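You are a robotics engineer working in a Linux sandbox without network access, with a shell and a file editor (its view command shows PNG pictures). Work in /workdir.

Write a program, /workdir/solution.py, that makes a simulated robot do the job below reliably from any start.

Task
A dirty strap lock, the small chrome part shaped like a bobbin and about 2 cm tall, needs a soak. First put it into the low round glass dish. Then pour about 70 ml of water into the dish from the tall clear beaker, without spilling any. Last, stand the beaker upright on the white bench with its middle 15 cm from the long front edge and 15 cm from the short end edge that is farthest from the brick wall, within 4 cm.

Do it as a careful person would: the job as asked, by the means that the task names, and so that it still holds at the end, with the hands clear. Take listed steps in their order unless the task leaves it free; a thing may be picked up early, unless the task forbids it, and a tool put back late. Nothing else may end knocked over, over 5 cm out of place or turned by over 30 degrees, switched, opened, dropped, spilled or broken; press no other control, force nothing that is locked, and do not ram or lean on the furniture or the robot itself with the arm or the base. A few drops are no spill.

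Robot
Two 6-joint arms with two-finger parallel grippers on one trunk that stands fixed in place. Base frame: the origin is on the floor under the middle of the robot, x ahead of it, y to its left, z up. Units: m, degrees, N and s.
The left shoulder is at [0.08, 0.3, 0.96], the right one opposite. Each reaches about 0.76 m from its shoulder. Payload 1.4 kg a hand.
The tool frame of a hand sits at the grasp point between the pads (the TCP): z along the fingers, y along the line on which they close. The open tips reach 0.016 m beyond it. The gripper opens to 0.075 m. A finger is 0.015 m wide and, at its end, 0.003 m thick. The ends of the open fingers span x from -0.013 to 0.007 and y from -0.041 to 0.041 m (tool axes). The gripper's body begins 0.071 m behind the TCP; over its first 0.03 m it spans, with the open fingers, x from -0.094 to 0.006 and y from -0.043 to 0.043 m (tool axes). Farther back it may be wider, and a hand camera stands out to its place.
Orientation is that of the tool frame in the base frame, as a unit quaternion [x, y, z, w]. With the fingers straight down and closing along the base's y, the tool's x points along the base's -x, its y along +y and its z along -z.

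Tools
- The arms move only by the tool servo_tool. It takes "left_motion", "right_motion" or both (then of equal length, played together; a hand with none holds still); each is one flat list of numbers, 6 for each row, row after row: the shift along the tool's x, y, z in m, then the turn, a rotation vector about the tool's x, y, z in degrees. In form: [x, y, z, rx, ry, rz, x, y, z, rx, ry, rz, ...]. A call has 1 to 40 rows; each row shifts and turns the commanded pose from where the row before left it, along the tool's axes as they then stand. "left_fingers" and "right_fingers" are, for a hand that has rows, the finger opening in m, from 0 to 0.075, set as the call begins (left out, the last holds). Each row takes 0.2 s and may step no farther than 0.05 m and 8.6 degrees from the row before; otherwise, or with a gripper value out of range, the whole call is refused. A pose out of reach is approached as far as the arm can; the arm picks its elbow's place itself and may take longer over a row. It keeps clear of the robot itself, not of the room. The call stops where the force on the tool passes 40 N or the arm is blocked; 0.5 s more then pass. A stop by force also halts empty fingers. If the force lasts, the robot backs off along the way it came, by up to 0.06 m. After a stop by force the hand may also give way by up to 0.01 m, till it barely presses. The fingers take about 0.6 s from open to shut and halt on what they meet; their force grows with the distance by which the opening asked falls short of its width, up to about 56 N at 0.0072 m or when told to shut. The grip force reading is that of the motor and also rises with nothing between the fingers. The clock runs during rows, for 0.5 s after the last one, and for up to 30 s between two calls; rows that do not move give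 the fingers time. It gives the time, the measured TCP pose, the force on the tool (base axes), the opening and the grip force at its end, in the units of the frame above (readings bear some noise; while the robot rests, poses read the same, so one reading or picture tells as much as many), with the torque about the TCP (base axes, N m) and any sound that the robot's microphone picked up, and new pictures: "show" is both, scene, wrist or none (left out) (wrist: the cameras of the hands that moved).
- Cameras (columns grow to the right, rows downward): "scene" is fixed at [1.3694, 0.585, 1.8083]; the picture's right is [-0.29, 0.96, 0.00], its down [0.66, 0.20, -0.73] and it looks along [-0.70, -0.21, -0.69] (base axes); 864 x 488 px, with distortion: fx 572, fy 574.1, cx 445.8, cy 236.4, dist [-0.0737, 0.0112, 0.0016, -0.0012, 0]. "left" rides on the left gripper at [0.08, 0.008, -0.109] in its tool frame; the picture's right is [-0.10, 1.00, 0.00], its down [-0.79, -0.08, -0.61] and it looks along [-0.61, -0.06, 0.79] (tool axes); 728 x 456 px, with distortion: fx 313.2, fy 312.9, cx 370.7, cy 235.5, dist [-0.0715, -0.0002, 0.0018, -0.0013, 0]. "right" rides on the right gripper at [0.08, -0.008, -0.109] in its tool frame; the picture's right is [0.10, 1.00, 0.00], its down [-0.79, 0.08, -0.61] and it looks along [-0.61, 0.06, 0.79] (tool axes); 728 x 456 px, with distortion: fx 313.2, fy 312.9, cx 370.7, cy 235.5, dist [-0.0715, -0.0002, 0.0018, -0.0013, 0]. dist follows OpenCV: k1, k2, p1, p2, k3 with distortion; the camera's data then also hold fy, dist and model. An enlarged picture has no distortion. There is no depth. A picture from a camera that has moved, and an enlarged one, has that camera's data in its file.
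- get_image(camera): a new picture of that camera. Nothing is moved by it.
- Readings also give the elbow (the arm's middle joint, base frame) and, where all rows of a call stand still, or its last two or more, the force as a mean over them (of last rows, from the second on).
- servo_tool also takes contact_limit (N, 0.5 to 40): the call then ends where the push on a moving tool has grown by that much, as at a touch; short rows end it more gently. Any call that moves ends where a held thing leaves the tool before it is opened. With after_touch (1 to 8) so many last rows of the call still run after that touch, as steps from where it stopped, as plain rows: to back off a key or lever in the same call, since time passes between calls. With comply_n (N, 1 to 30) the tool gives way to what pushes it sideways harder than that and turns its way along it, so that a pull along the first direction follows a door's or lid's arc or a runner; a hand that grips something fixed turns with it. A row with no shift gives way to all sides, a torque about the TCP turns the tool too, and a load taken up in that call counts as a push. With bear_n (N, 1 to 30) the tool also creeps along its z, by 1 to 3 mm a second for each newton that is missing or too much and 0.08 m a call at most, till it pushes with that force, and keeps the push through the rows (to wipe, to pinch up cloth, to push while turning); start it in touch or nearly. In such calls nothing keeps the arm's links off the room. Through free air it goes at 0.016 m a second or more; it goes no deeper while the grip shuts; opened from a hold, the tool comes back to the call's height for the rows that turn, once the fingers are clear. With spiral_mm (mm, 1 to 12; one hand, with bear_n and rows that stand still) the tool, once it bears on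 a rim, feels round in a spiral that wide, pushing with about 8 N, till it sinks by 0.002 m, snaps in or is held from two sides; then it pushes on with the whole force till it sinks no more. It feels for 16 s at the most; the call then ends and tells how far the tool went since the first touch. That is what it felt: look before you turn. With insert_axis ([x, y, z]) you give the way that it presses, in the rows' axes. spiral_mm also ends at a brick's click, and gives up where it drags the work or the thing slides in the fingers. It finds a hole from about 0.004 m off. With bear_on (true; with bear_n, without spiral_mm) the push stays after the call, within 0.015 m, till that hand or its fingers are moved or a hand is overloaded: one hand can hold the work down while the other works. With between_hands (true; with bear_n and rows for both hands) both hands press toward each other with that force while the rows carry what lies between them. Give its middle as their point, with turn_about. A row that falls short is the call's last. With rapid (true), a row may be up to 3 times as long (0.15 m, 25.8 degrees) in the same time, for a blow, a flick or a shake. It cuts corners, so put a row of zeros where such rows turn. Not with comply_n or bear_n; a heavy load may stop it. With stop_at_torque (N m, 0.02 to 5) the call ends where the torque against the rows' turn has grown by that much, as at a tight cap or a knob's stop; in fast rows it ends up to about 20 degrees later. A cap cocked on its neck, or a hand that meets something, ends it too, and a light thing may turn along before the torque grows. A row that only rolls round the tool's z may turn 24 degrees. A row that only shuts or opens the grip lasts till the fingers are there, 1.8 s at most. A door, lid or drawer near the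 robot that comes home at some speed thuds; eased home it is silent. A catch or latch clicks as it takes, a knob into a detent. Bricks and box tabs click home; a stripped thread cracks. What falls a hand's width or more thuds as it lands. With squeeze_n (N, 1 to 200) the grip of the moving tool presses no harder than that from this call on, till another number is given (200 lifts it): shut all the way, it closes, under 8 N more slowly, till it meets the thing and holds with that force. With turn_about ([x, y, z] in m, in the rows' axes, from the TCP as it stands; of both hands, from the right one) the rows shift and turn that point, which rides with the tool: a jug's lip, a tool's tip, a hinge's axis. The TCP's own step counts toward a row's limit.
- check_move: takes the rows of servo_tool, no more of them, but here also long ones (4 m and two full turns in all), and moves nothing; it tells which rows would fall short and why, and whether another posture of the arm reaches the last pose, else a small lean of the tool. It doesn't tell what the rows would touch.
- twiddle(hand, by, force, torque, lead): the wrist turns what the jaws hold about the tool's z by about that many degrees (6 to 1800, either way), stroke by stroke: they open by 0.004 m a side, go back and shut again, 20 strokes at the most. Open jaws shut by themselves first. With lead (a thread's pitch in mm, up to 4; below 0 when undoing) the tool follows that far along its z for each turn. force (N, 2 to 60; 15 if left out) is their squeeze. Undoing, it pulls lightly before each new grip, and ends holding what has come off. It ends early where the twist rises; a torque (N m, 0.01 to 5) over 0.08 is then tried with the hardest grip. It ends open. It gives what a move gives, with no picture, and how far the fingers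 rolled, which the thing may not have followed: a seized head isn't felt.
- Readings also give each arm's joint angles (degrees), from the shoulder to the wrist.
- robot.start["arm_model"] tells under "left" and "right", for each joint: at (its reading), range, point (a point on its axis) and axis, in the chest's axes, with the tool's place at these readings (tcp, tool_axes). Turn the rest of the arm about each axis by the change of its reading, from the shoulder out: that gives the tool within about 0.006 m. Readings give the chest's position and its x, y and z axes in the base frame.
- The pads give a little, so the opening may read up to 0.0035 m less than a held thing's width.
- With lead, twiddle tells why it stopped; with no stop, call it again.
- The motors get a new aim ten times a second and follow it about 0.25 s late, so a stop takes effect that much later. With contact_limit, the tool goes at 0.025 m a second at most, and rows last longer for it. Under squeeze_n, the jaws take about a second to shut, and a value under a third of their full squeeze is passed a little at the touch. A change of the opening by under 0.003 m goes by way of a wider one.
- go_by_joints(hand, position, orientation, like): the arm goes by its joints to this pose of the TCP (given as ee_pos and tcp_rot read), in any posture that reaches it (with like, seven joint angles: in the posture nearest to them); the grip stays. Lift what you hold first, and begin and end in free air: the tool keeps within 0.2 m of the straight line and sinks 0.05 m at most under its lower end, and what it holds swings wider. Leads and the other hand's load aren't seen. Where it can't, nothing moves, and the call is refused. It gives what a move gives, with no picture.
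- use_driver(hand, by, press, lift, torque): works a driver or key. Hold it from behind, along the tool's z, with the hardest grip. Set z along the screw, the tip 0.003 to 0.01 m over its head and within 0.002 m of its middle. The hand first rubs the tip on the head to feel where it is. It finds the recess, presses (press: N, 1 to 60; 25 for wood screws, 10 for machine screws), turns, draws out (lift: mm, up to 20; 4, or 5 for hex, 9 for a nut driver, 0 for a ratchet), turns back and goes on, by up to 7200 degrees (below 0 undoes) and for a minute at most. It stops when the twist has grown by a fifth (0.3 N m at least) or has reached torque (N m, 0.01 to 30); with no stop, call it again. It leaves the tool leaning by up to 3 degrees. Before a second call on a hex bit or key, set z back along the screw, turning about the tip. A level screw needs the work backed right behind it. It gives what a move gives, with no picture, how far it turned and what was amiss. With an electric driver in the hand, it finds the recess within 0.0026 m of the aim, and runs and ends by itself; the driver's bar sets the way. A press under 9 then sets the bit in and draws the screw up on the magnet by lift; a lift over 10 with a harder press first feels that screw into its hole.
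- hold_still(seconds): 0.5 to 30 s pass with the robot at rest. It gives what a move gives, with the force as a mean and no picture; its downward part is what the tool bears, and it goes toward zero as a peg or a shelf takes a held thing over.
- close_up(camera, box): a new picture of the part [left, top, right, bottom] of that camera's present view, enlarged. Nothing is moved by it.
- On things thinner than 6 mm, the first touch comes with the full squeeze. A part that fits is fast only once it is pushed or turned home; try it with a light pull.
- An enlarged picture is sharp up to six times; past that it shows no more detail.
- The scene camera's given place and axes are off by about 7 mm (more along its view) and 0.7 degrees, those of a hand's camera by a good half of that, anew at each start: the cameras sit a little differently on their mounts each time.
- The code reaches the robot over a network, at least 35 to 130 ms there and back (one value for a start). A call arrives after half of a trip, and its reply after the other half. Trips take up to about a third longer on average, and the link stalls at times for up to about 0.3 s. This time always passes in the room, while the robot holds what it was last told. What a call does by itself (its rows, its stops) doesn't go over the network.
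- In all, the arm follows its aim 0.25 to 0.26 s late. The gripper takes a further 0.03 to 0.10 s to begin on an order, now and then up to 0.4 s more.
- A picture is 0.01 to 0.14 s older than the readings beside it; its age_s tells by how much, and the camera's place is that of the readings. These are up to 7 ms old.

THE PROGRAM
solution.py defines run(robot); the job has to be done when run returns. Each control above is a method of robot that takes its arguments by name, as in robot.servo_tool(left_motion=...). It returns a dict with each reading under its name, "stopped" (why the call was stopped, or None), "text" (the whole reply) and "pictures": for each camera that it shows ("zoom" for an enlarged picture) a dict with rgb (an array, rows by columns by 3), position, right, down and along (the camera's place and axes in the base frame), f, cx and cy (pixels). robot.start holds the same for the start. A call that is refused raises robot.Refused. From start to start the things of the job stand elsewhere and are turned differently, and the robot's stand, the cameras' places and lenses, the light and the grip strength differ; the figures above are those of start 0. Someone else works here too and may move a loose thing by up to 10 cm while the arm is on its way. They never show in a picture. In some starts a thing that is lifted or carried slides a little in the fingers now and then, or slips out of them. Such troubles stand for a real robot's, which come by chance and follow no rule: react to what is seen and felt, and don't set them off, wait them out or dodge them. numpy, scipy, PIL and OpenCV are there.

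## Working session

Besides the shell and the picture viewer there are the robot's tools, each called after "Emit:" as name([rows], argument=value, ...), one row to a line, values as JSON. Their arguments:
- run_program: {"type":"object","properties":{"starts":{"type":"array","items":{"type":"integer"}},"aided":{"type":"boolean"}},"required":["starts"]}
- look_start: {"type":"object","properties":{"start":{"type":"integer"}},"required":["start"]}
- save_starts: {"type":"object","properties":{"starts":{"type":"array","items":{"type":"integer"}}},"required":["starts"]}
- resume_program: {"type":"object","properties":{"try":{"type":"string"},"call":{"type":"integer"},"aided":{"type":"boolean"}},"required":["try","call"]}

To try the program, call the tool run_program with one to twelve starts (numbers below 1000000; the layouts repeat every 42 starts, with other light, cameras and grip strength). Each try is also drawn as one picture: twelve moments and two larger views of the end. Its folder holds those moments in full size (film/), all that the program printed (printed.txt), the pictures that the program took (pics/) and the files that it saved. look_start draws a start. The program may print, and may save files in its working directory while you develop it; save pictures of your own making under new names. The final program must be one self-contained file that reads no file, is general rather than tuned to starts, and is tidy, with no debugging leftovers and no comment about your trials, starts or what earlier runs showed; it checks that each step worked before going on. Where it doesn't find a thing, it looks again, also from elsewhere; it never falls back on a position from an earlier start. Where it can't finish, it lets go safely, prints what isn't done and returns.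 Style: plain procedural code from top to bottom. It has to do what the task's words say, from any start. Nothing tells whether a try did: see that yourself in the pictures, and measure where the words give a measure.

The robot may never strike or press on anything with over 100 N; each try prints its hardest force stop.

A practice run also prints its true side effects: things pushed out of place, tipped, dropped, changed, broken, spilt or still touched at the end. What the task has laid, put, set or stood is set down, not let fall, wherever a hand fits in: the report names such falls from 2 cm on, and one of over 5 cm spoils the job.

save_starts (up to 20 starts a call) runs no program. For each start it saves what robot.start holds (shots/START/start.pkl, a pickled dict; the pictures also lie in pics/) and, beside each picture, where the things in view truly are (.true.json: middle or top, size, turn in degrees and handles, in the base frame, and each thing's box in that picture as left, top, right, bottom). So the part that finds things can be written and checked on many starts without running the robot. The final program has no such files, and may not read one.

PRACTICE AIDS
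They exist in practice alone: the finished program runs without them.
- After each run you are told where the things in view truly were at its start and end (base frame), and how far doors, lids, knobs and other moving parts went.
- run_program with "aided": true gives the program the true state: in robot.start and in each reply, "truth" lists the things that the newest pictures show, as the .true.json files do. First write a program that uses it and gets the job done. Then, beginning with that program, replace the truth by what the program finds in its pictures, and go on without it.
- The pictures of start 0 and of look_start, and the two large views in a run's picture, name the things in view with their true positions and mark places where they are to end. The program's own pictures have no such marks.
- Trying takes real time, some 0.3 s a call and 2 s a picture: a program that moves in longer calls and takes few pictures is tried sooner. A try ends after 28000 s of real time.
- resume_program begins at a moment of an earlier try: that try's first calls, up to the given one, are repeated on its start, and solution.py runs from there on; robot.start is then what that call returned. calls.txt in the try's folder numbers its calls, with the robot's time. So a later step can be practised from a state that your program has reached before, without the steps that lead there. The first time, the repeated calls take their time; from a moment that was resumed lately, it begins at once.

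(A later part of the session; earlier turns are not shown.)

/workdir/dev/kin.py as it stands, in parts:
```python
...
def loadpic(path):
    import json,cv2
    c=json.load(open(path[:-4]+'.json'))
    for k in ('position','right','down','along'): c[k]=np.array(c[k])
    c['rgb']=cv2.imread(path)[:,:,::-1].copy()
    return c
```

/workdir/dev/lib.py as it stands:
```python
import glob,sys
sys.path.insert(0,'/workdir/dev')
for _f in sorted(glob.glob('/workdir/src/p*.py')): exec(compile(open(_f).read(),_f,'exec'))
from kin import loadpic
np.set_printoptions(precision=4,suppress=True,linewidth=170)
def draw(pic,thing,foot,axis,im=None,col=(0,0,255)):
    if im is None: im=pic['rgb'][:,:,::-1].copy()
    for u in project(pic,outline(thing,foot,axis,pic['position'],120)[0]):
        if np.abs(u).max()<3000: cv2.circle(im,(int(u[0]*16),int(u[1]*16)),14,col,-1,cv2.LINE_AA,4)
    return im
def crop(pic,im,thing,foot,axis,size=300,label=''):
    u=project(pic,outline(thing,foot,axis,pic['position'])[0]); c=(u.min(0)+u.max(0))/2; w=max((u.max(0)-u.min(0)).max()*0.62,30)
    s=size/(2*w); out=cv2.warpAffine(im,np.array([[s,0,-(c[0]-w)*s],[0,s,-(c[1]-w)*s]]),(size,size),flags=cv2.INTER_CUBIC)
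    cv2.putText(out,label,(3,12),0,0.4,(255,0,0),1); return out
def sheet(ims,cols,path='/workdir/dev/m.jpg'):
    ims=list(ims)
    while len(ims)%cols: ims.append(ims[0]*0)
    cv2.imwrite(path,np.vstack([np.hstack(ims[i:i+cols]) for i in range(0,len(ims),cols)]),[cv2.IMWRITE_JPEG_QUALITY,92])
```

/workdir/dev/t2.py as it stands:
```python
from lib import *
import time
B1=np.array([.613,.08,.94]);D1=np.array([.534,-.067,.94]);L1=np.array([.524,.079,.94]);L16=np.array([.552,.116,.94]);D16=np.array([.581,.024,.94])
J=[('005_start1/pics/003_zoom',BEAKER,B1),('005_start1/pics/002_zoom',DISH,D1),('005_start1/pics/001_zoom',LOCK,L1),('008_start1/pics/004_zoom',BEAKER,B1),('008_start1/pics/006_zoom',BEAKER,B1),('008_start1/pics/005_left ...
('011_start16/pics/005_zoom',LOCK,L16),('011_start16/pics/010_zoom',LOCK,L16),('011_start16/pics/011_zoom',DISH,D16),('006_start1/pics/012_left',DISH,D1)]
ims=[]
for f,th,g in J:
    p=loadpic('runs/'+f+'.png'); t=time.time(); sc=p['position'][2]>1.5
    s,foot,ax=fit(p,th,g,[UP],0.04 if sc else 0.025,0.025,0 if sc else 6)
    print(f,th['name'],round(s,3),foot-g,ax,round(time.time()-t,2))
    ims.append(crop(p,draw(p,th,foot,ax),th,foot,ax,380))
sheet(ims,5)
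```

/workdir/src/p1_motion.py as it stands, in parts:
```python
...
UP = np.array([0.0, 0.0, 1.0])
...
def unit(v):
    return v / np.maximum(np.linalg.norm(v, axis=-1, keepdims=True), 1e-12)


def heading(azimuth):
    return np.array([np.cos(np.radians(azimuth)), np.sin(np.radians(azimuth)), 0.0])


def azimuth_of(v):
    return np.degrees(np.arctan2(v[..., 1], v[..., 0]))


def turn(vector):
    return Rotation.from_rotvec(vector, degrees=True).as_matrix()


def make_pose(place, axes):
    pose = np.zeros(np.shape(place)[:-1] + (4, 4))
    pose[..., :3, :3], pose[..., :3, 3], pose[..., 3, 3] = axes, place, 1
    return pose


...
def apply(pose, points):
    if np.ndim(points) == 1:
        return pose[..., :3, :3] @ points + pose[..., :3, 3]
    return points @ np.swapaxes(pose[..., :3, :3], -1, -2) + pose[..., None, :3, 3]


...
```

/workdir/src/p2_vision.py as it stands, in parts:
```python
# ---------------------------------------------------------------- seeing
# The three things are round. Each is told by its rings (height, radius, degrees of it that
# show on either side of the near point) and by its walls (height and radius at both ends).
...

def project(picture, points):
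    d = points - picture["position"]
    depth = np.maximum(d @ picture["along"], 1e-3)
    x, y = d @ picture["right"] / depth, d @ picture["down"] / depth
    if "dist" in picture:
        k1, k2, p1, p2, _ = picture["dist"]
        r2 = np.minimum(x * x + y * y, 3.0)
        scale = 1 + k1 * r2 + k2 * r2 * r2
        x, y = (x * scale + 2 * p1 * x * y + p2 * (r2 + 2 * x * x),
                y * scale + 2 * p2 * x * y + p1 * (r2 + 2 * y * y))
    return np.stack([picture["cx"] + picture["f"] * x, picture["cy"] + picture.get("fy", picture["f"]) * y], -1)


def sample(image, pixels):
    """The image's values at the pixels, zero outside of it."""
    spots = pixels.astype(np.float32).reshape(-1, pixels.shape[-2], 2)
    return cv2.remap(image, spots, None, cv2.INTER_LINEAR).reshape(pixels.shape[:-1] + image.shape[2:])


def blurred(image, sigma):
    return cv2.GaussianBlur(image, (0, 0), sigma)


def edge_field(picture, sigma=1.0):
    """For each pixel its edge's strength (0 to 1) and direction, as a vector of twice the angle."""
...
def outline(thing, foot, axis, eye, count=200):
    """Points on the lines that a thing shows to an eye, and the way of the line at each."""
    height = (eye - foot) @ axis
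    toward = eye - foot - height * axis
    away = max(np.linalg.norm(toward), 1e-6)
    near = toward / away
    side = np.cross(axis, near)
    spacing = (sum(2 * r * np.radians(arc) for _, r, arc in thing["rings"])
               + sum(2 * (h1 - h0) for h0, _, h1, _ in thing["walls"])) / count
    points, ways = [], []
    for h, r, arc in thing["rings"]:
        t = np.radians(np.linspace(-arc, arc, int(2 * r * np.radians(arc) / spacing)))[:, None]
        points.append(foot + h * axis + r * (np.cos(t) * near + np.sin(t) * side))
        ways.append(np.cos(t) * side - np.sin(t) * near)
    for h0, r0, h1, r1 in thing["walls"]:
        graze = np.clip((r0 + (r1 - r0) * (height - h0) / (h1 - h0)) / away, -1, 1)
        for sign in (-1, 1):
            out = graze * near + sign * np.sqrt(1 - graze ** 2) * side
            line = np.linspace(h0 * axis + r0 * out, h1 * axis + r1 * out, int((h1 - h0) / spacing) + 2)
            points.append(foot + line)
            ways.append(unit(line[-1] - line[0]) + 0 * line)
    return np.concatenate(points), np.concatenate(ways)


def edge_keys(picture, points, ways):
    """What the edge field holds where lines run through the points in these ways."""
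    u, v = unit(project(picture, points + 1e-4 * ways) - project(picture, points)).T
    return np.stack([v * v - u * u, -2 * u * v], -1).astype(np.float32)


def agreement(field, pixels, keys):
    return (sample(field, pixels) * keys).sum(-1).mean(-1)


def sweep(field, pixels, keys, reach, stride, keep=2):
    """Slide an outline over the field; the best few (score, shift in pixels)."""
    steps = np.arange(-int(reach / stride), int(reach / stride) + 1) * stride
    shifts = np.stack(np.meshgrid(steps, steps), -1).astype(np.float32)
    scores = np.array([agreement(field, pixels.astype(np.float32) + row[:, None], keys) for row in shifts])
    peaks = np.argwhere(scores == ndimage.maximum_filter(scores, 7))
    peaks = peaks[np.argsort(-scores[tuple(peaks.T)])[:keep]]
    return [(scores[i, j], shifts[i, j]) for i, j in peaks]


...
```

View /workdir/dev/m.jpg

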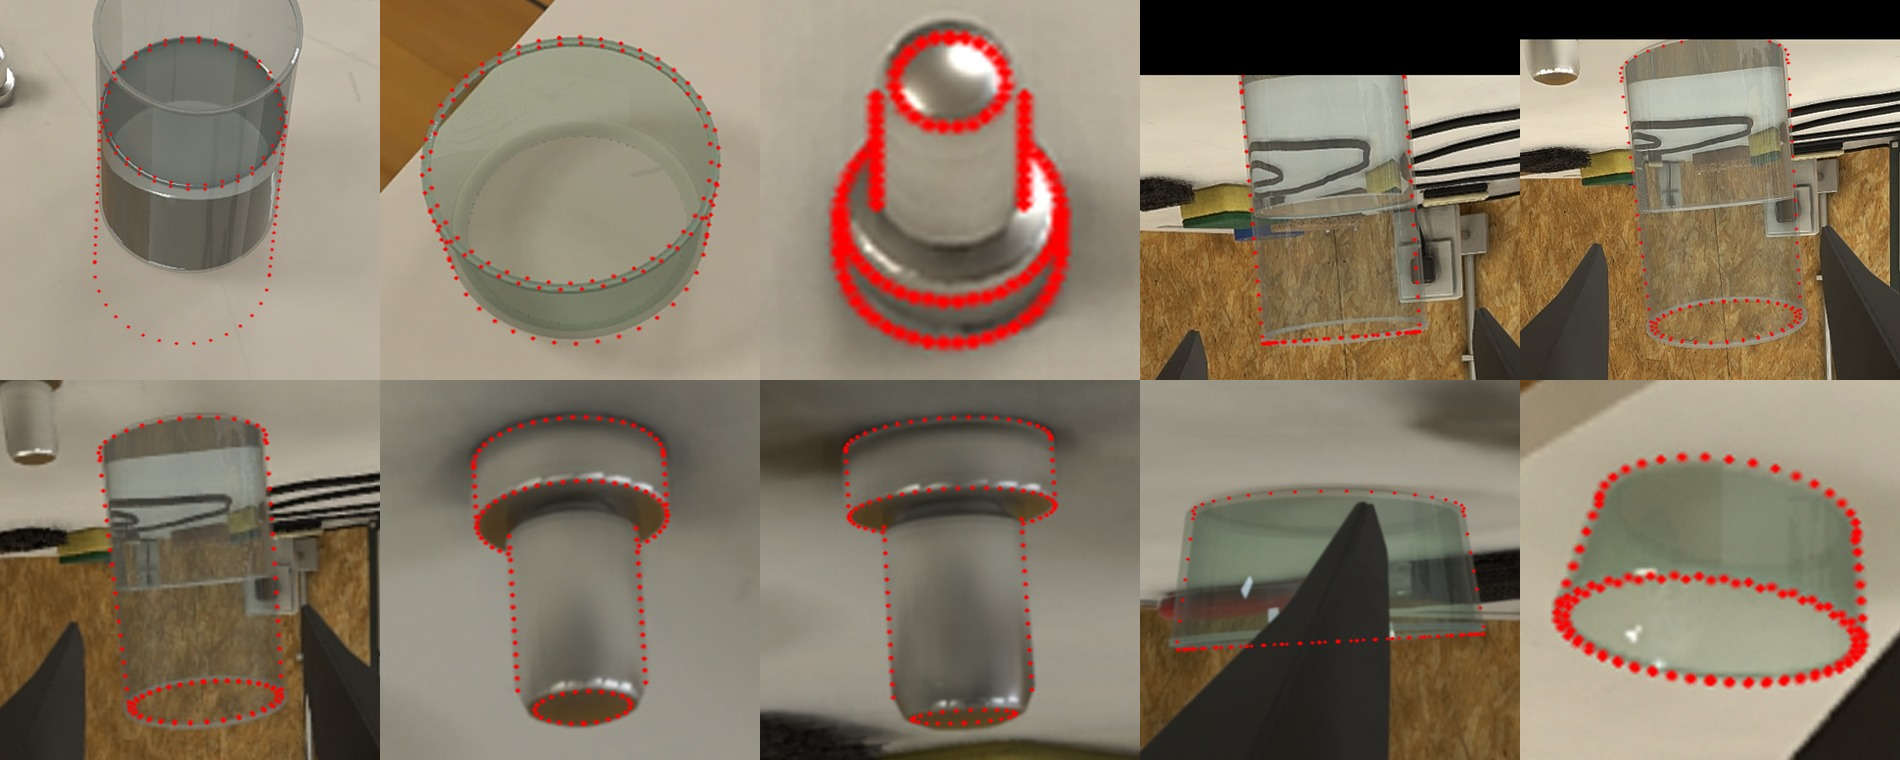

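```bash
cd /workdir && cat > dev/t3.py <<'E'
from lib import *
def cr(f,x0,y0,x1,y1,s):
    im=cv2.imread('runs/'+f+'.png')[y0:y1,x0:x1]; im=cv2.resize(im,None,fx=s,fy=s,interpolation=cv2.INTER_CUBIC); return np.pad(im,((0,990-im.shape[0]),(0,0),(0,0)))
a=cr('005_start1/pics/003_zoom',390,35,610,365,3)
b=cr('005_start1/pics/002_zoom',378,85,612,325,3)
c=cr('008_start1/pics/013_zoom',245,0,505,365,2.5)
cv2.imwrite('dev/m.jpg',np.hstack([a,b,c]),[cv2.IMWRITE_JPEG_QUALITY,95])
p=loadpic('runs/005_start1/pics/003_zoom.png')
for P in ([.613,.08,1.05],[.613,.08,.995],[.613,.08,.94],[.534,-.067,.975],[.534,-.067,.94]):
    d=np.array(P)-p['position']; print(3*p['f']/(d@p['along'])/1000, np.degrees(np.arcsin(unit(d)[2])))
E
python3 dev/t3.py
```

```text
8.242395872578424 -54.506038670649055
7.975140829345573 -55.80564717218928
7.7246726693444865 -57.02392829787083
8.115299425240952 -58.57667421817343
7.948411722103746 -59.31391092951701
```

View /workdir/dev/m.jpg

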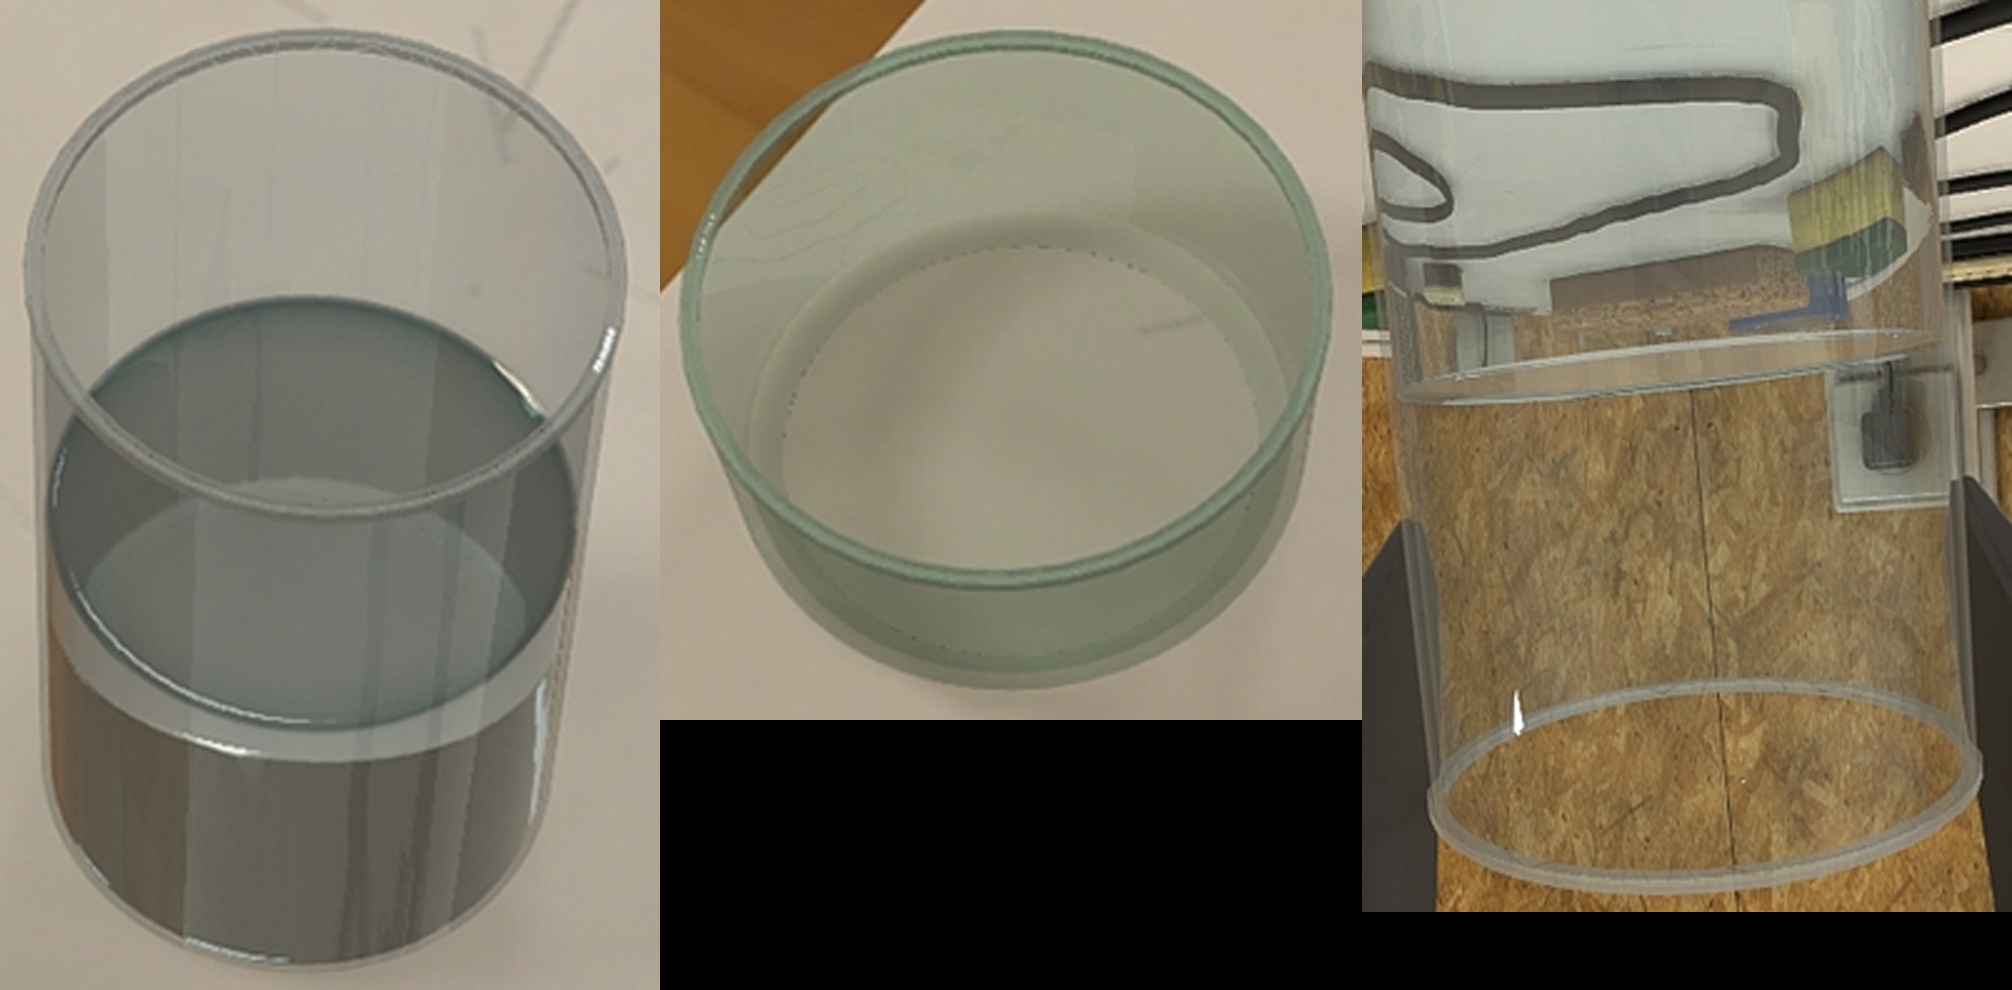

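```bash
cd /workdir && python3 - <<'E'
import re
s=open('src/p2_vision.py').read()
a=s.index('# The three things are round'); b=s.index('def project')
s=s[:a]+'''# The three things are round. Each is told by its rings (height, radius, degrees that show on
# either side of the near point, half thickness) and its walls (height and radius at both ends).

BEAKER = {"name": "beaker", "height": 0.11, "radius": 0.036, "sure": 0.45,
          "rings": [(0.109, 0.0353, 180, 0.001), (0.109, 0.0353, 180, -0.001), (0.0, 0.033, 90, 0)],
          "walls": [(0.002, 0.033, 0.107, 0.0359)]}
DISH = {"name": "dish", "height": 0.035, "radius": 0.04, "sure": 0.45,
        "rings": [(0.034, 0.039, 180, 0.0011), (0.034, 0.039, 180, -0.0011), (0.0, 0.034, 90, 0)],
        "walls": [(0.002, 0.035, 0.033, 0.0397)]}
LOCK = {"name": "strap lock", "height": 0.024, "radius": 0.009, "sure": 0.5,
        "rings": [(0.0, 0.009, 90, 0), (0.006, 0.009, 135, 0), (0.024, 0.005, 180, 0)],
        "walls": [(0.0, 0.009, 0.006, 0.009), (0.007, 0.006, 0.022, 0.006)]}
BENCH_TOP, BENCH_THICKNESS = 0.94, 0.03


'''+s[b:]
s=s.replace('for _, r, arc in thing','for _, r, arc, _ in thing').replace('for h, r, arc in thing','for h, r, arc, thickness in thing')
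s=s.replace('''        points.append(foot + h * axis + r * (np.cos(t) * near + np.sin(t) * side))
        ways.append(np.cos(t) * side - np.sin(t) * near)
''','''        ring = foot + h * axis + r * (np.cos(t) * near + np.sin(t) * side)
        ways.append(np.cos(t) * side - np.sin(t) * near)
        points.append(ring + thickness * unit(np.cross(ways[-1], ring - eye)))
''')
s=s.replace('''def sample(image''','''def on_level(picture, point, height):
    """Where the line of sight through a point meets a level."""
    ray = point - picture["position"]
    return picture["position"] + ray * (height - picture["position"][2]) / ray[2]


def sample(image''')
a=s.index('def sweep')
s=s[:a]+'''def pixels_a_metre(picture, point):
    return picture["f"] / max((point - picture["position"]) @ picture["along"], 1e-3)


def middle_of(thing, foot, axis):
    return foot + axis * thing["height"] / 2


def sweep(picture, field, thing, foot, axis, reach, stride):
    """Slide a thing's outline up to reach across the view. Gives the best two (score, foot, axis)."""
    points, ways = outline(thing, foot, axis, picture["position"], 80)
    pixels, keys = project(picture, points).astype(np.float32), edge_keys(picture, points, ways)
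    scale = pixels_a_metre(picture, middle_of(thing, foot, axis))
    steps = np.arange(-int(reach * scale / stride), int(reach * scale / stride) + 1) * stride
    shifts = np.stack(np.meshgrid(steps, steps), -1).astype(np.float32)
    scores = np.array([agreement(field, pixels + row[:, None], keys) for row in shifts])
    peaks = np.argwhere(scores == ndimage.maximum_filter(scores, 7))
    across = np.array([picture["right"], picture["down"]]) / scale
    return best_of([(scores[i, j], foot + shifts[i, j] @ across, axis)
                    for i, j in peaks[np.argsort(-scores[tuple(peaks.T)])[:2]]], 2)


def best_of(found, keep):
    return sorted(found, key=lambda one: -one[0])[:keep]


def polish(picture, field, thing, foot, axis, spread, swing, doubt):
    """Better a pose by ever smaller trial moves, at first of spread (m) and swing (degrees)."""
    dice = np.random.default_rng(0)
    for size in np.geomspace(1, 0.12, 10):
        points, ways = outline(thing, foot, axis, picture["position"])
        pivot = points.mean(0)
        moves = dice.normal(size=(160, 7)) * (dice.random((160, 7)) < 0.6) * size
        moves[0] = 0
        pivots = pivot + spread * (moves[:, :3] + moves[:, 3:4] * (pivot - picture["position"]) / (2 * thing["radius"]))
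        spins = turn(moves[:, 4:] * swing)
        trials = (points - pivot) @ np.swapaxes(spins, 1, 2) + pivots[:, None]
        feet, axes = spins @ (foot - pivot) + pivots, spins @ axis
        scores = agreement(field, project(picture, trials), edge_keys(picture, points, ways)) - doubt(feet, axes)
        foot, axis = feet[scores.argmax()], axes[scores.argmax()]
    return scores.max(), foot, axis


def fit(picture, thing, middle, axes, reach, depth, lean):
    """Find a thing whose middle is up to reach across the view and depth along it from a guess,
    leaning up to lean from one of the axes. Gives (score, foot, axis)."""
    eye = picture["position"]
    distance, view, scale = np.linalg.norm(middle - eye), unit(middle - eye), pixels_a_metre(picture, middle)

    def doubt(feet, tried):
        off = np.linalg.norm(middle_of(thing, feet, tried) - eye, axis=-1) - distance
        leaning = np.degrees(np.arccos(np.clip(tried @ np.transpose(axes), -1, 1))).min(-1)
        return 0.02 * (off / depth) ** 2 + 0.02 * (leaning / lean) ** 2

    slack = max(1 / scale, 0.03 * thing["radius"], reach / 60)
    layers = round(depth / distance * max(thing["radius"], thing["height"] / 2) / (2 * slack))
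    rolls = round(np.radians(lean) * thing["height"] / (4 * slack))
    field = edge_field(picture)
    rough = blurred(field, slack * scale)
    found = []
    for axis in [turn(view * lean * k / (rolls + 0.5)) @ a for a in axes for k in range(-rolls, rolls + 1)]:
        for layer in range(-layers, layers + 1):
            foot = middle + view * depth * layer / (layers + 0.5) - axis * thing["height"] / 2
            found += sweep(picture, rough, thing, foot, axis, reach, 1.5 * slack * scale)
    for sigma, spread, keep in ((slack * scale / 2, slack, 6), (0.7, slack / 2, 3)):
        level = blurred(field, sigma)
        swing = min(lean / 3, np.degrees(spread / thing["radius"]))
        found = [polish(picture, level, thing, foot, axis, spread, swing, doubt) for _, foot, axis in best_of(found, keep)]
    return best_of(found, 1)[0]


def in_view(picture, points, margin=0):
    pixels = project(picture, points)
    return ((pixels >= margin) & (pixels < np.array(picture["rgb"].shape[1::-1]) - margin)).all(-1)


def likely_places(picture, thing, cells, axes, keep):
    """Middles of what looks most like the thing around the given spots of the bench, as (score, middle)."""
    field, levels, found = edge_field(picture, 0.7), {}, []
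    height = BENCH_TOP + thing["height"] / 2
    for cell in cells[in_view(picture, cells, -20)]:
        sigma = max(round(0.05 * thing["radius"] * pixels_a_metre(picture, cell)), 0.7)
        if sigma not in levels:
            levels[sigma] = blurred(field, sigma)
        for axis in axes:
            found += sweep(picture, levels[sigma], thing, cell + (UP - axis) * thing["height"] / 2, axis, 0.055, 1.4 * sigma)
    places = []
    for score, foot, axis in best_of(found, len(found)):
        middle = on_level(picture, middle_of(thing, foot, axis), height)
        if len(places) < keep and all(np.linalg.norm(middle - other) > 0.02 for _, other in places):
            places.append((score, middle))
    return places


def find_corner(picture):
    """The bench's front corner that is away from the brick wall, as a pose with x into the bench
    and y along its front, and the length (m) seen of the worse seen of the two edges."""
    rgb = blurred(picture["rgb"].astype(np.float32), 0.7)
    warmth = (rgb[..., 0] - rgb[..., 2]) / (rgb[..., 0] + 10)
    wood = np.clip((warmth - 0.3) / 0.15, 0, 1) * (rgb[..., 1] > 0.45 * rgb[..., 0])
    white = np.clip((0.45 - np.abs(warmth)) / 0.15, 0, 1) * np.clip((rgb.min(2) - 40) / 30, 0, 1)
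    kinds = np.dstack([wood, white]).astype(np.float32)
    pivot = np.array([0.5, -0.3, BENCH_TOP])

    def borders(inward, along, spots):
        """For each offset of an edge and place of the corner, the length of floor-to-bench border."""
        lines = pivot + spots[:, None] * inward
        lines[(picture["position"] - lines) @ inward < 0, 2] -= BENCH_THICKNESS
        runs = np.arange(spots[0], spots[-1] + 0.7, spots[1] - spots[0])
        points = lines[:, None] + runs[:, None] * along
        outer, inner = (sample(kinds, project(picture, points + step * inward)) for step in (-0.005, 0.005))
        inside = sample(kinds, project(picture, points + 0.05 * inward))
        votes = outer[..., 0] * (1 - inner[..., 0]) * inside[..., 1] - inside[..., 0]
        total = np.cumsum(votes, 1) * (spots[1] - spots[0])
        return total[:, -len(spots):] - total[:, :len(spots)]

    yaw = 0
    for turns, spots in ((np.arange(-60, 61, 1.5), np.arange(-0.4, 0.4, 0.008)),
                         (np.arange(-1.5, 1.6, 0.25), np.arange(-0.03, 0.03, 0.002))):
        found = []
        for angle in yaw + turns:
            x, y = heading(angle), heading(angle + 90)
            front, end = borders(x, y, spots), borders(y, x, spots).T
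            i, j = np.unravel_index((front + end).argmax(), front.shape)
            found.append((front[i, j] + end[i, j], angle, pivot + spots[i] * x + spots[j] * y, min(front[i, j], end[i, j])))
        _, yaw, pivot, seen = best_of(found, 1)[0]
    return make_pose(pivot, turn(yaw * UP)), seen
'''
open('src/p2_vision.py','w').write(s)
E
cat > dev/t4.py <<'E'
from lib import *
import time,pickle,json,os
from multiprocessing import Pool
def one(s):
    d=pickle.load(open(f'shots/{s}/start.pkl','rb')); p=d['pictures']['scene']
    T={t['name'][:3]:t for t in json.load(open(f'shots/{s}/pics/000_scene.true.json'))['things']}
    b=T.get('ben',{'top':{12:[.565,.38,.94],3:[.515,.28,.94]}.get(s%42,[0,0,0]),'yaw':0}); C=np.array(b['top'])+turn(UP*b['yaw'])@[-0.135,-0.6,0]
    t=time.time(); P,seen=find_corner(p); t1=time.time()-t
    out=f"{s} yaw {azimuth_of(P[:3,0])-b['yaw']:.1f} seen {seen:.2f}"
    cells=apply(P,np.array([[x,y,0] for x in np.arange(0.04,0.3,0.08) for y in np.arange(0.1,0.9,0.08)]))
    for th,k in ((BEAKER,'bea'),(DISH,'gla'),(LOCK,'chr')):
        pl=likely_places(p,th,cells,[UP],8); bx=np.array(T[k]['box']); c=(bx[:2]+bx[2:])/2
        e=[np.linalg.norm(project(p,m)-c) for _,m in pl]; i=int(np.argmin(e))
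        out+=f" | {k} rank {i if e[i]<6 else 'X'} {pl[i][0]:.2f}/{pl[1 if i==0 else 0][0]:.2f}"
        if k=='gla': sh=(pl[i][1]-T[k]['centre'])[:2]
    return out+f" shift {(sh*1000).round()} corner {(((P[:3,3]-C)[:2]-sh)*1000).round()} {t1:.1f}s {time.time()-t:.1f}s"
cv2.setNumThreads(1)
with Pool(2) as pool: print('\n'.join(pool.map(one,eval(sys.argv[1]))))
E
OMP_NUM_THREADS=1 python3 dev/t4.py "range(42)"; sed -i 's/fit(p,th,g,/fit(p,th,g+UP*th["height"]\/2,/; s/0 if sc else 6/1 if sc else 6/' dev/t2.py; python3 dev/t2.py
```

```text
0 yaw -0.2 seen 0.60 | bea rank 0 0.64/0.43 | gla rank 0 0.64/0.50 | chr rank 4 0.32/0.41 shift [ -8. -11.] corner [4. 1.] 0.6s 1.7s
1 yaw 0.2 seen 0.30 | bea rank 0 0.52/0.43 | gla rank 0 0.56/0.48 | chr rank 0 0.39/0.37 shift [ 5. 28.] corner [ 5. -4.] 0.5s 1.4s
2 yaw -0.8 seen -0.00 | bea rank 0 0.63/0.38 | gla rank 0 0.53/0.51 | chr rank 2 0.34/0.38 shift [26. -8.] corner [ -2. 167.] 0.6s 1.9s
3 yaw 1.0 seen 0.57 | bea rank 0 0.59/0.50 | gla rank 0 0.60/0.54 | chr rank 0 0.36/0.35 shift [  3. -12.] corner [10.  1.] 0.5s 1.5s
4 yaw 0.0 seen 0.01 | bea rank 0 0.63/0.37 | gla rank 0 0.57/0.47 | chr rank 0 0.38/0.37 shift [-11.   4.] corner [  1. 194.] 0.6s 1.7s
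5 yaw 0.2 seen 0.66 | bea rank 0 0.53/0.45 | gla rank 0 0.59/0.50 | chr rank 2 0.37/0.42 shift [3. 8.] corner [3. 2.] 0.5s 1.5s
6 yaw -0.2 seen 0.16 | bea rank 0 0.66/0.44 | gla rank 0 0.66/0.53 | chr rank 0 0.31/0.31 shift [-11.  -8.] corner [3. 2.] 0.6s 2.1s
7 yaw 0.2 seen 0.23 | bea rank 0 0.56/0.45 | gla rank 0 0.63/0.45 | chr rank X 0.35/0.41 shift [-19.   0.] corner [ 1. -4.] 0.6s 1.9s
8 yaw 0.8 seen 0.43 | bea rank 0 0.48/0.33 | gla rank 0 0.48/0.44 | chr rank 3 0.28/0.35 shift [ 1. 11.] corner [ 4. -5.] 0.6s 1.6s
9 yaw -0.8 seen 0.58 | bea rank 0 0.49/0.42 | gla rank 0 0.60/0.46 | chr rank 2 0.35/0.39 shift [8. 2.] corner [-6. -4.] 0.5s 1.9s
10 yaw 0.0 seen 0.00 | bea rank 0 0.66/0.35 | gla rank 0 0.58/0.49 | chr rank 0 0.39/0.39 shift [ -4. -10.] corner [  2. 192.] 0.6s 1.9s
11 yaw 0.0 seen 0.38 | bea rank 0 0.53/0.42 | gla rank 0 0.60/0.52 | chr rank 3 0.37/0.42 shift [-5. 10.] corner [1. 4.] 0.6s 1.5s
12 yaw -0.5 seen 0.48 | bea rank 0 0.58/0.39 | gla rank 0 0.57/0.46 | chr rank 1 0.41/0.43 shift [-11. -33.] corner [-3. -1.] 0.5s 1.5s
13 yaw 0.0 seen 0.44 | bea rank 0 0.64/0.40 | gla rank 1 0.61/0.65 | chr rank 3 0.31/0.43 shift [-14.   9.] corner [ 2. -5.] 0.5s 1.9s
14 yaw 0.0 seen 0.45 | bea rank 0 0.49/0.37 | gla rank 0 0.52/0.44 | chr rank 1 0.31/0.35 shift [13. 18.] corner [ 1. -0.] 0.5s 1.4s
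15 yaw 1.2 seen 0.38 | bea rank 0 0.68/0.42 | gla rank 0 0.65/0.57 | chr rank X 0.37/0.35 shift [-20.   5.] corner [10. -2.] 0.6s 1.9s
16 yaw -0.2 seen 0.33 | bea rank 0 0.47/0.38 | gla rank 0 0.61/0.49 | chr rank X 0.31/0.36 shift [-9.  3.] corner [3. 7.] 0.5s 1.5s
17 yaw -1.0 seen 0.08 | bea rank 0 0.50/0.32 | gla rank 2 0.37/0.49 | chr rank 0 0.49/0.36 shift [-24.  16.] corner [  5. 325.] 0.5s 1.7s
18 yaw 0.0 seen 0.37 | bea rank 0 0.47/0.34 | gla rank 0 0.57/0.38 | chr rank 1 0.37/0.41 shift [18.  6.] corner [-2. -4.] 0.6s 1.8s
19 yaw 0.2 seen 0.22 | bea rank 0 0.58/0.43 | gla rank 0 0.63/0.48 | chr rank X 0.35/0.41 shift [-5. 12.] corner [  1. -10.] 0.6s 1.9s
20 yaw -1.2 seen 0.01 | bea rank 0 0.56/0.35 | gla rank X 0.25/0.43 | chr rank X 0.42/0.29 shift [207.  -5.] corner [ 27. 234.] 0.6s 1.6s
21 yaw -0.8 seen 0.12 | bea rank 0 0.57/0.48 | gla rank 0 0.63/0.44 | chr rank X 0.37/0.50 shift [ 6. 12.] corner [-1.  8.] 0.6s 1.9s
22 yaw 0.8 seen 0.53 | bea rank 0 0.59/0.53 | gla rank 0 0.63/0.54 | chr rank 2 0.29/0.36 shift [-12. -21.] corner [ 8. -5.] 0.7s 1.7s
23 yaw 0.2 seen 0.48 | bea rank 0 0.53/0.35 | gla rank 0 0.56/0.42 | chr rank 1 0.34/0.34 shift [4. 2.] corner [ 4. -0.] 0.5s 1.4s
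24 yaw 1.2 seen 0.50 | bea rank 0 0.67/0.38 | gla rank 0 0.61/0.52 | chr rank 3 0.35/0.41 shift [34. -5.] corner [14.  7.] 0.5s 1.6s
25 yaw 0.5 seen 0.58 | bea rank 0 0.50/0.38 | gla rank 0 0.58/0.47 | chr rank X 0.31/0.40 shift [  1. -11.] corner [3. 1.] 0.6s 1.5s
26 yaw 0.0 seen 0.28 | bea rank 0 0.49/0.45 | gla rank 0 0.60/0.46 | chr rank 2 0.36/0.48 shift [-3. 13.] corner [ -1. -19.] 0.5s 1.4s
27 yaw 0.0 seen 0.01 | bea rank 0 0.57/0.42 | gla rank 0 0.60/0.43 | chr rank 7 0.28/0.47 shift [ 4. -6.] corner [ -0. 194.] 0.5s 1.6s
28 yaw -0.2 seen 0.61 | bea rank 0 0.49/0.41 | gla rank 0 0.54/0.39 | chr rank 0 0.37/0.36 shift [10.  4.] corner [-0. -0.] 0.6s 1.5s
29 yaw -1.0 seen 0.16 | bea rank 0 0.64/0.39 | gla rank 0 0.60/0.49 | chr rank X 0.26/0.35 shift [12. -6.] corner [-2.  6.] 0.5s 1.5s
30 yaw 0.0 seen 0.19 | bea rank 0 0.58/0.41 | gla rank 0 0.63/0.48 | chr rank 1 0.39/0.41 shift [-11.  12.] corner [1. 2.] 0.6s 1.8s
31 yaw -0.2 seen 0.56 | bea rank 0 0.54/0.34 | gla rank 0 0.52/0.41 | chr rank 1 0.31/0.34 shift [-6.  3.] corner [4. 9.] 0.6s 1.6s
32 yaw 0.5 seen 0.00 | bea rank 0 0.54/0.37 | gla rank X 0.27/0.46 | chr rank X 0.35/0.33 shift [  4. 272.] corner [  6. 114.] 0.6s 1.6s
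33 yaw 0.0 seen 0.46 | bea rank 0 0.44/0.37 | gla rank 0 0.56/0.37 | chr rank 2 0.31/0.35 shift [15. 28.] corner [ -7. -22.] 0.5s 1.6s
34 yaw 0.0 seen 0.47 | bea rank 0 0.34/0.33 | gla rank 0 0.52/0.42 | chr rank 0 0.34/0.32 shift [-7. 15.] corner [5. 5.] 0.6s 1.6s
35 yaw 0.5 seen 0.52 | bea rank 0 0.70/0.43 | gla rank 0 0.65/0.57 | chr rank 6 0.28/0.39 shift [-16.  15.] corner [ 2. -5.] 0.5s 1.7s
36 yaw 0.2 seen 0.62 | bea rank 0 0.50/0.40 | gla rank 0 0.61/0.39 | chr rank 1 0.36/0.43 shift [16. 20.] corner [-0. -4.] 0.6s 1.7s
37 yaw -0.2 seen 0.01 | bea rank 0 0.68/0.36 | gla rank 0 0.59/0.54 | chr rank 0 0.35/0.31 shift [-7. -5.] corner [  1. 193.] 0.8s 2.1s
38 yaw 0.5 seen 0.00 | bea rank 0 0.56/0.41 | gla rank X 0.28/0.43 | chr rank X 0.24/0.42 shift [204. 221.] corner [-198.  119.] 0.6s 1.6s
39 yaw -0.5 seen 0.31 | bea rank 0 0.66/0.41 | gla rank 0 0.66/0.58 | chr rank X 0.31/0.40 shift [-7. -4.] corner [ 1. -0.] 0.6s 2.0s
40 yaw -1.0 seen 0.62 | bea rank 0 0.51/0.40 | gla rank 0 0.58/0.43 | chr rank 2 0.37/0.40 shift [ 13. -10.] corner [-5. -0.] 0.6s 1.5s
41 yaw 0.5 seen 0.28 | bea rank 0 0.54/0.43 | gla rank 0 0.58/0.47 | chr rank 0 0.39/0.38 shift [17. 15.] corner [5. 5.] 0.5s 1.5s
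005_start1/pics/003_zoom beaker 0.742 [0.01   0.0261 0.0043] [-0.0037 -0.0095  0.9999] 0.16
005_start1/pics/002_zoom dish 0.732 [0.0147 0.0189 0.0155] [-0.0057  0.0076  1.    ] 0.15
005_start1/pics/001_zoom strap lock 0.628 [0.0133 0.0208 0.0106] [-0.0005  0.001   1.    ] 0.17
008_start1/pics/004_zoom beaker 0.481 [ 0.0054  0.006  -0.0187] [ 0.0615 -0.013   0.998 ] 0.45
008_start1/pics/006_zoom beaker 0.596 [ 0.0085  0.0043 -0.0143] [ 0.0694 -0.017   0.9974] 0.47
008_start1/pics/005_left beaker 0.628 [ 0.0084  0.0041 -0.0146] [ 0.0673 -0.0167  0.9976] 0.47
011_start16/pics/005_zoom strap lock 0.726 [ 0.0103 -0.0047 -0.0044] [ 0.0221 -0.0185  0.9996] 0.84
011_start16/pics/010_zoom strap lock 0.616 [ 0.0096 -0.004  -0.0018] [ 0.0109 -0.0186  0.9998] 0.87
011_start16/pics/011_zoom dish 0.446 [-0.0019 -0.0013 -0.001 ] [ 0.0207 -0.0213  0.9996] 0.29
006_start1/pics/012_left dish 0.69 [ 0.0058  0.0075 -0.011 ] [ 0.0383 -0.0241  0.999 ] 0.3
```

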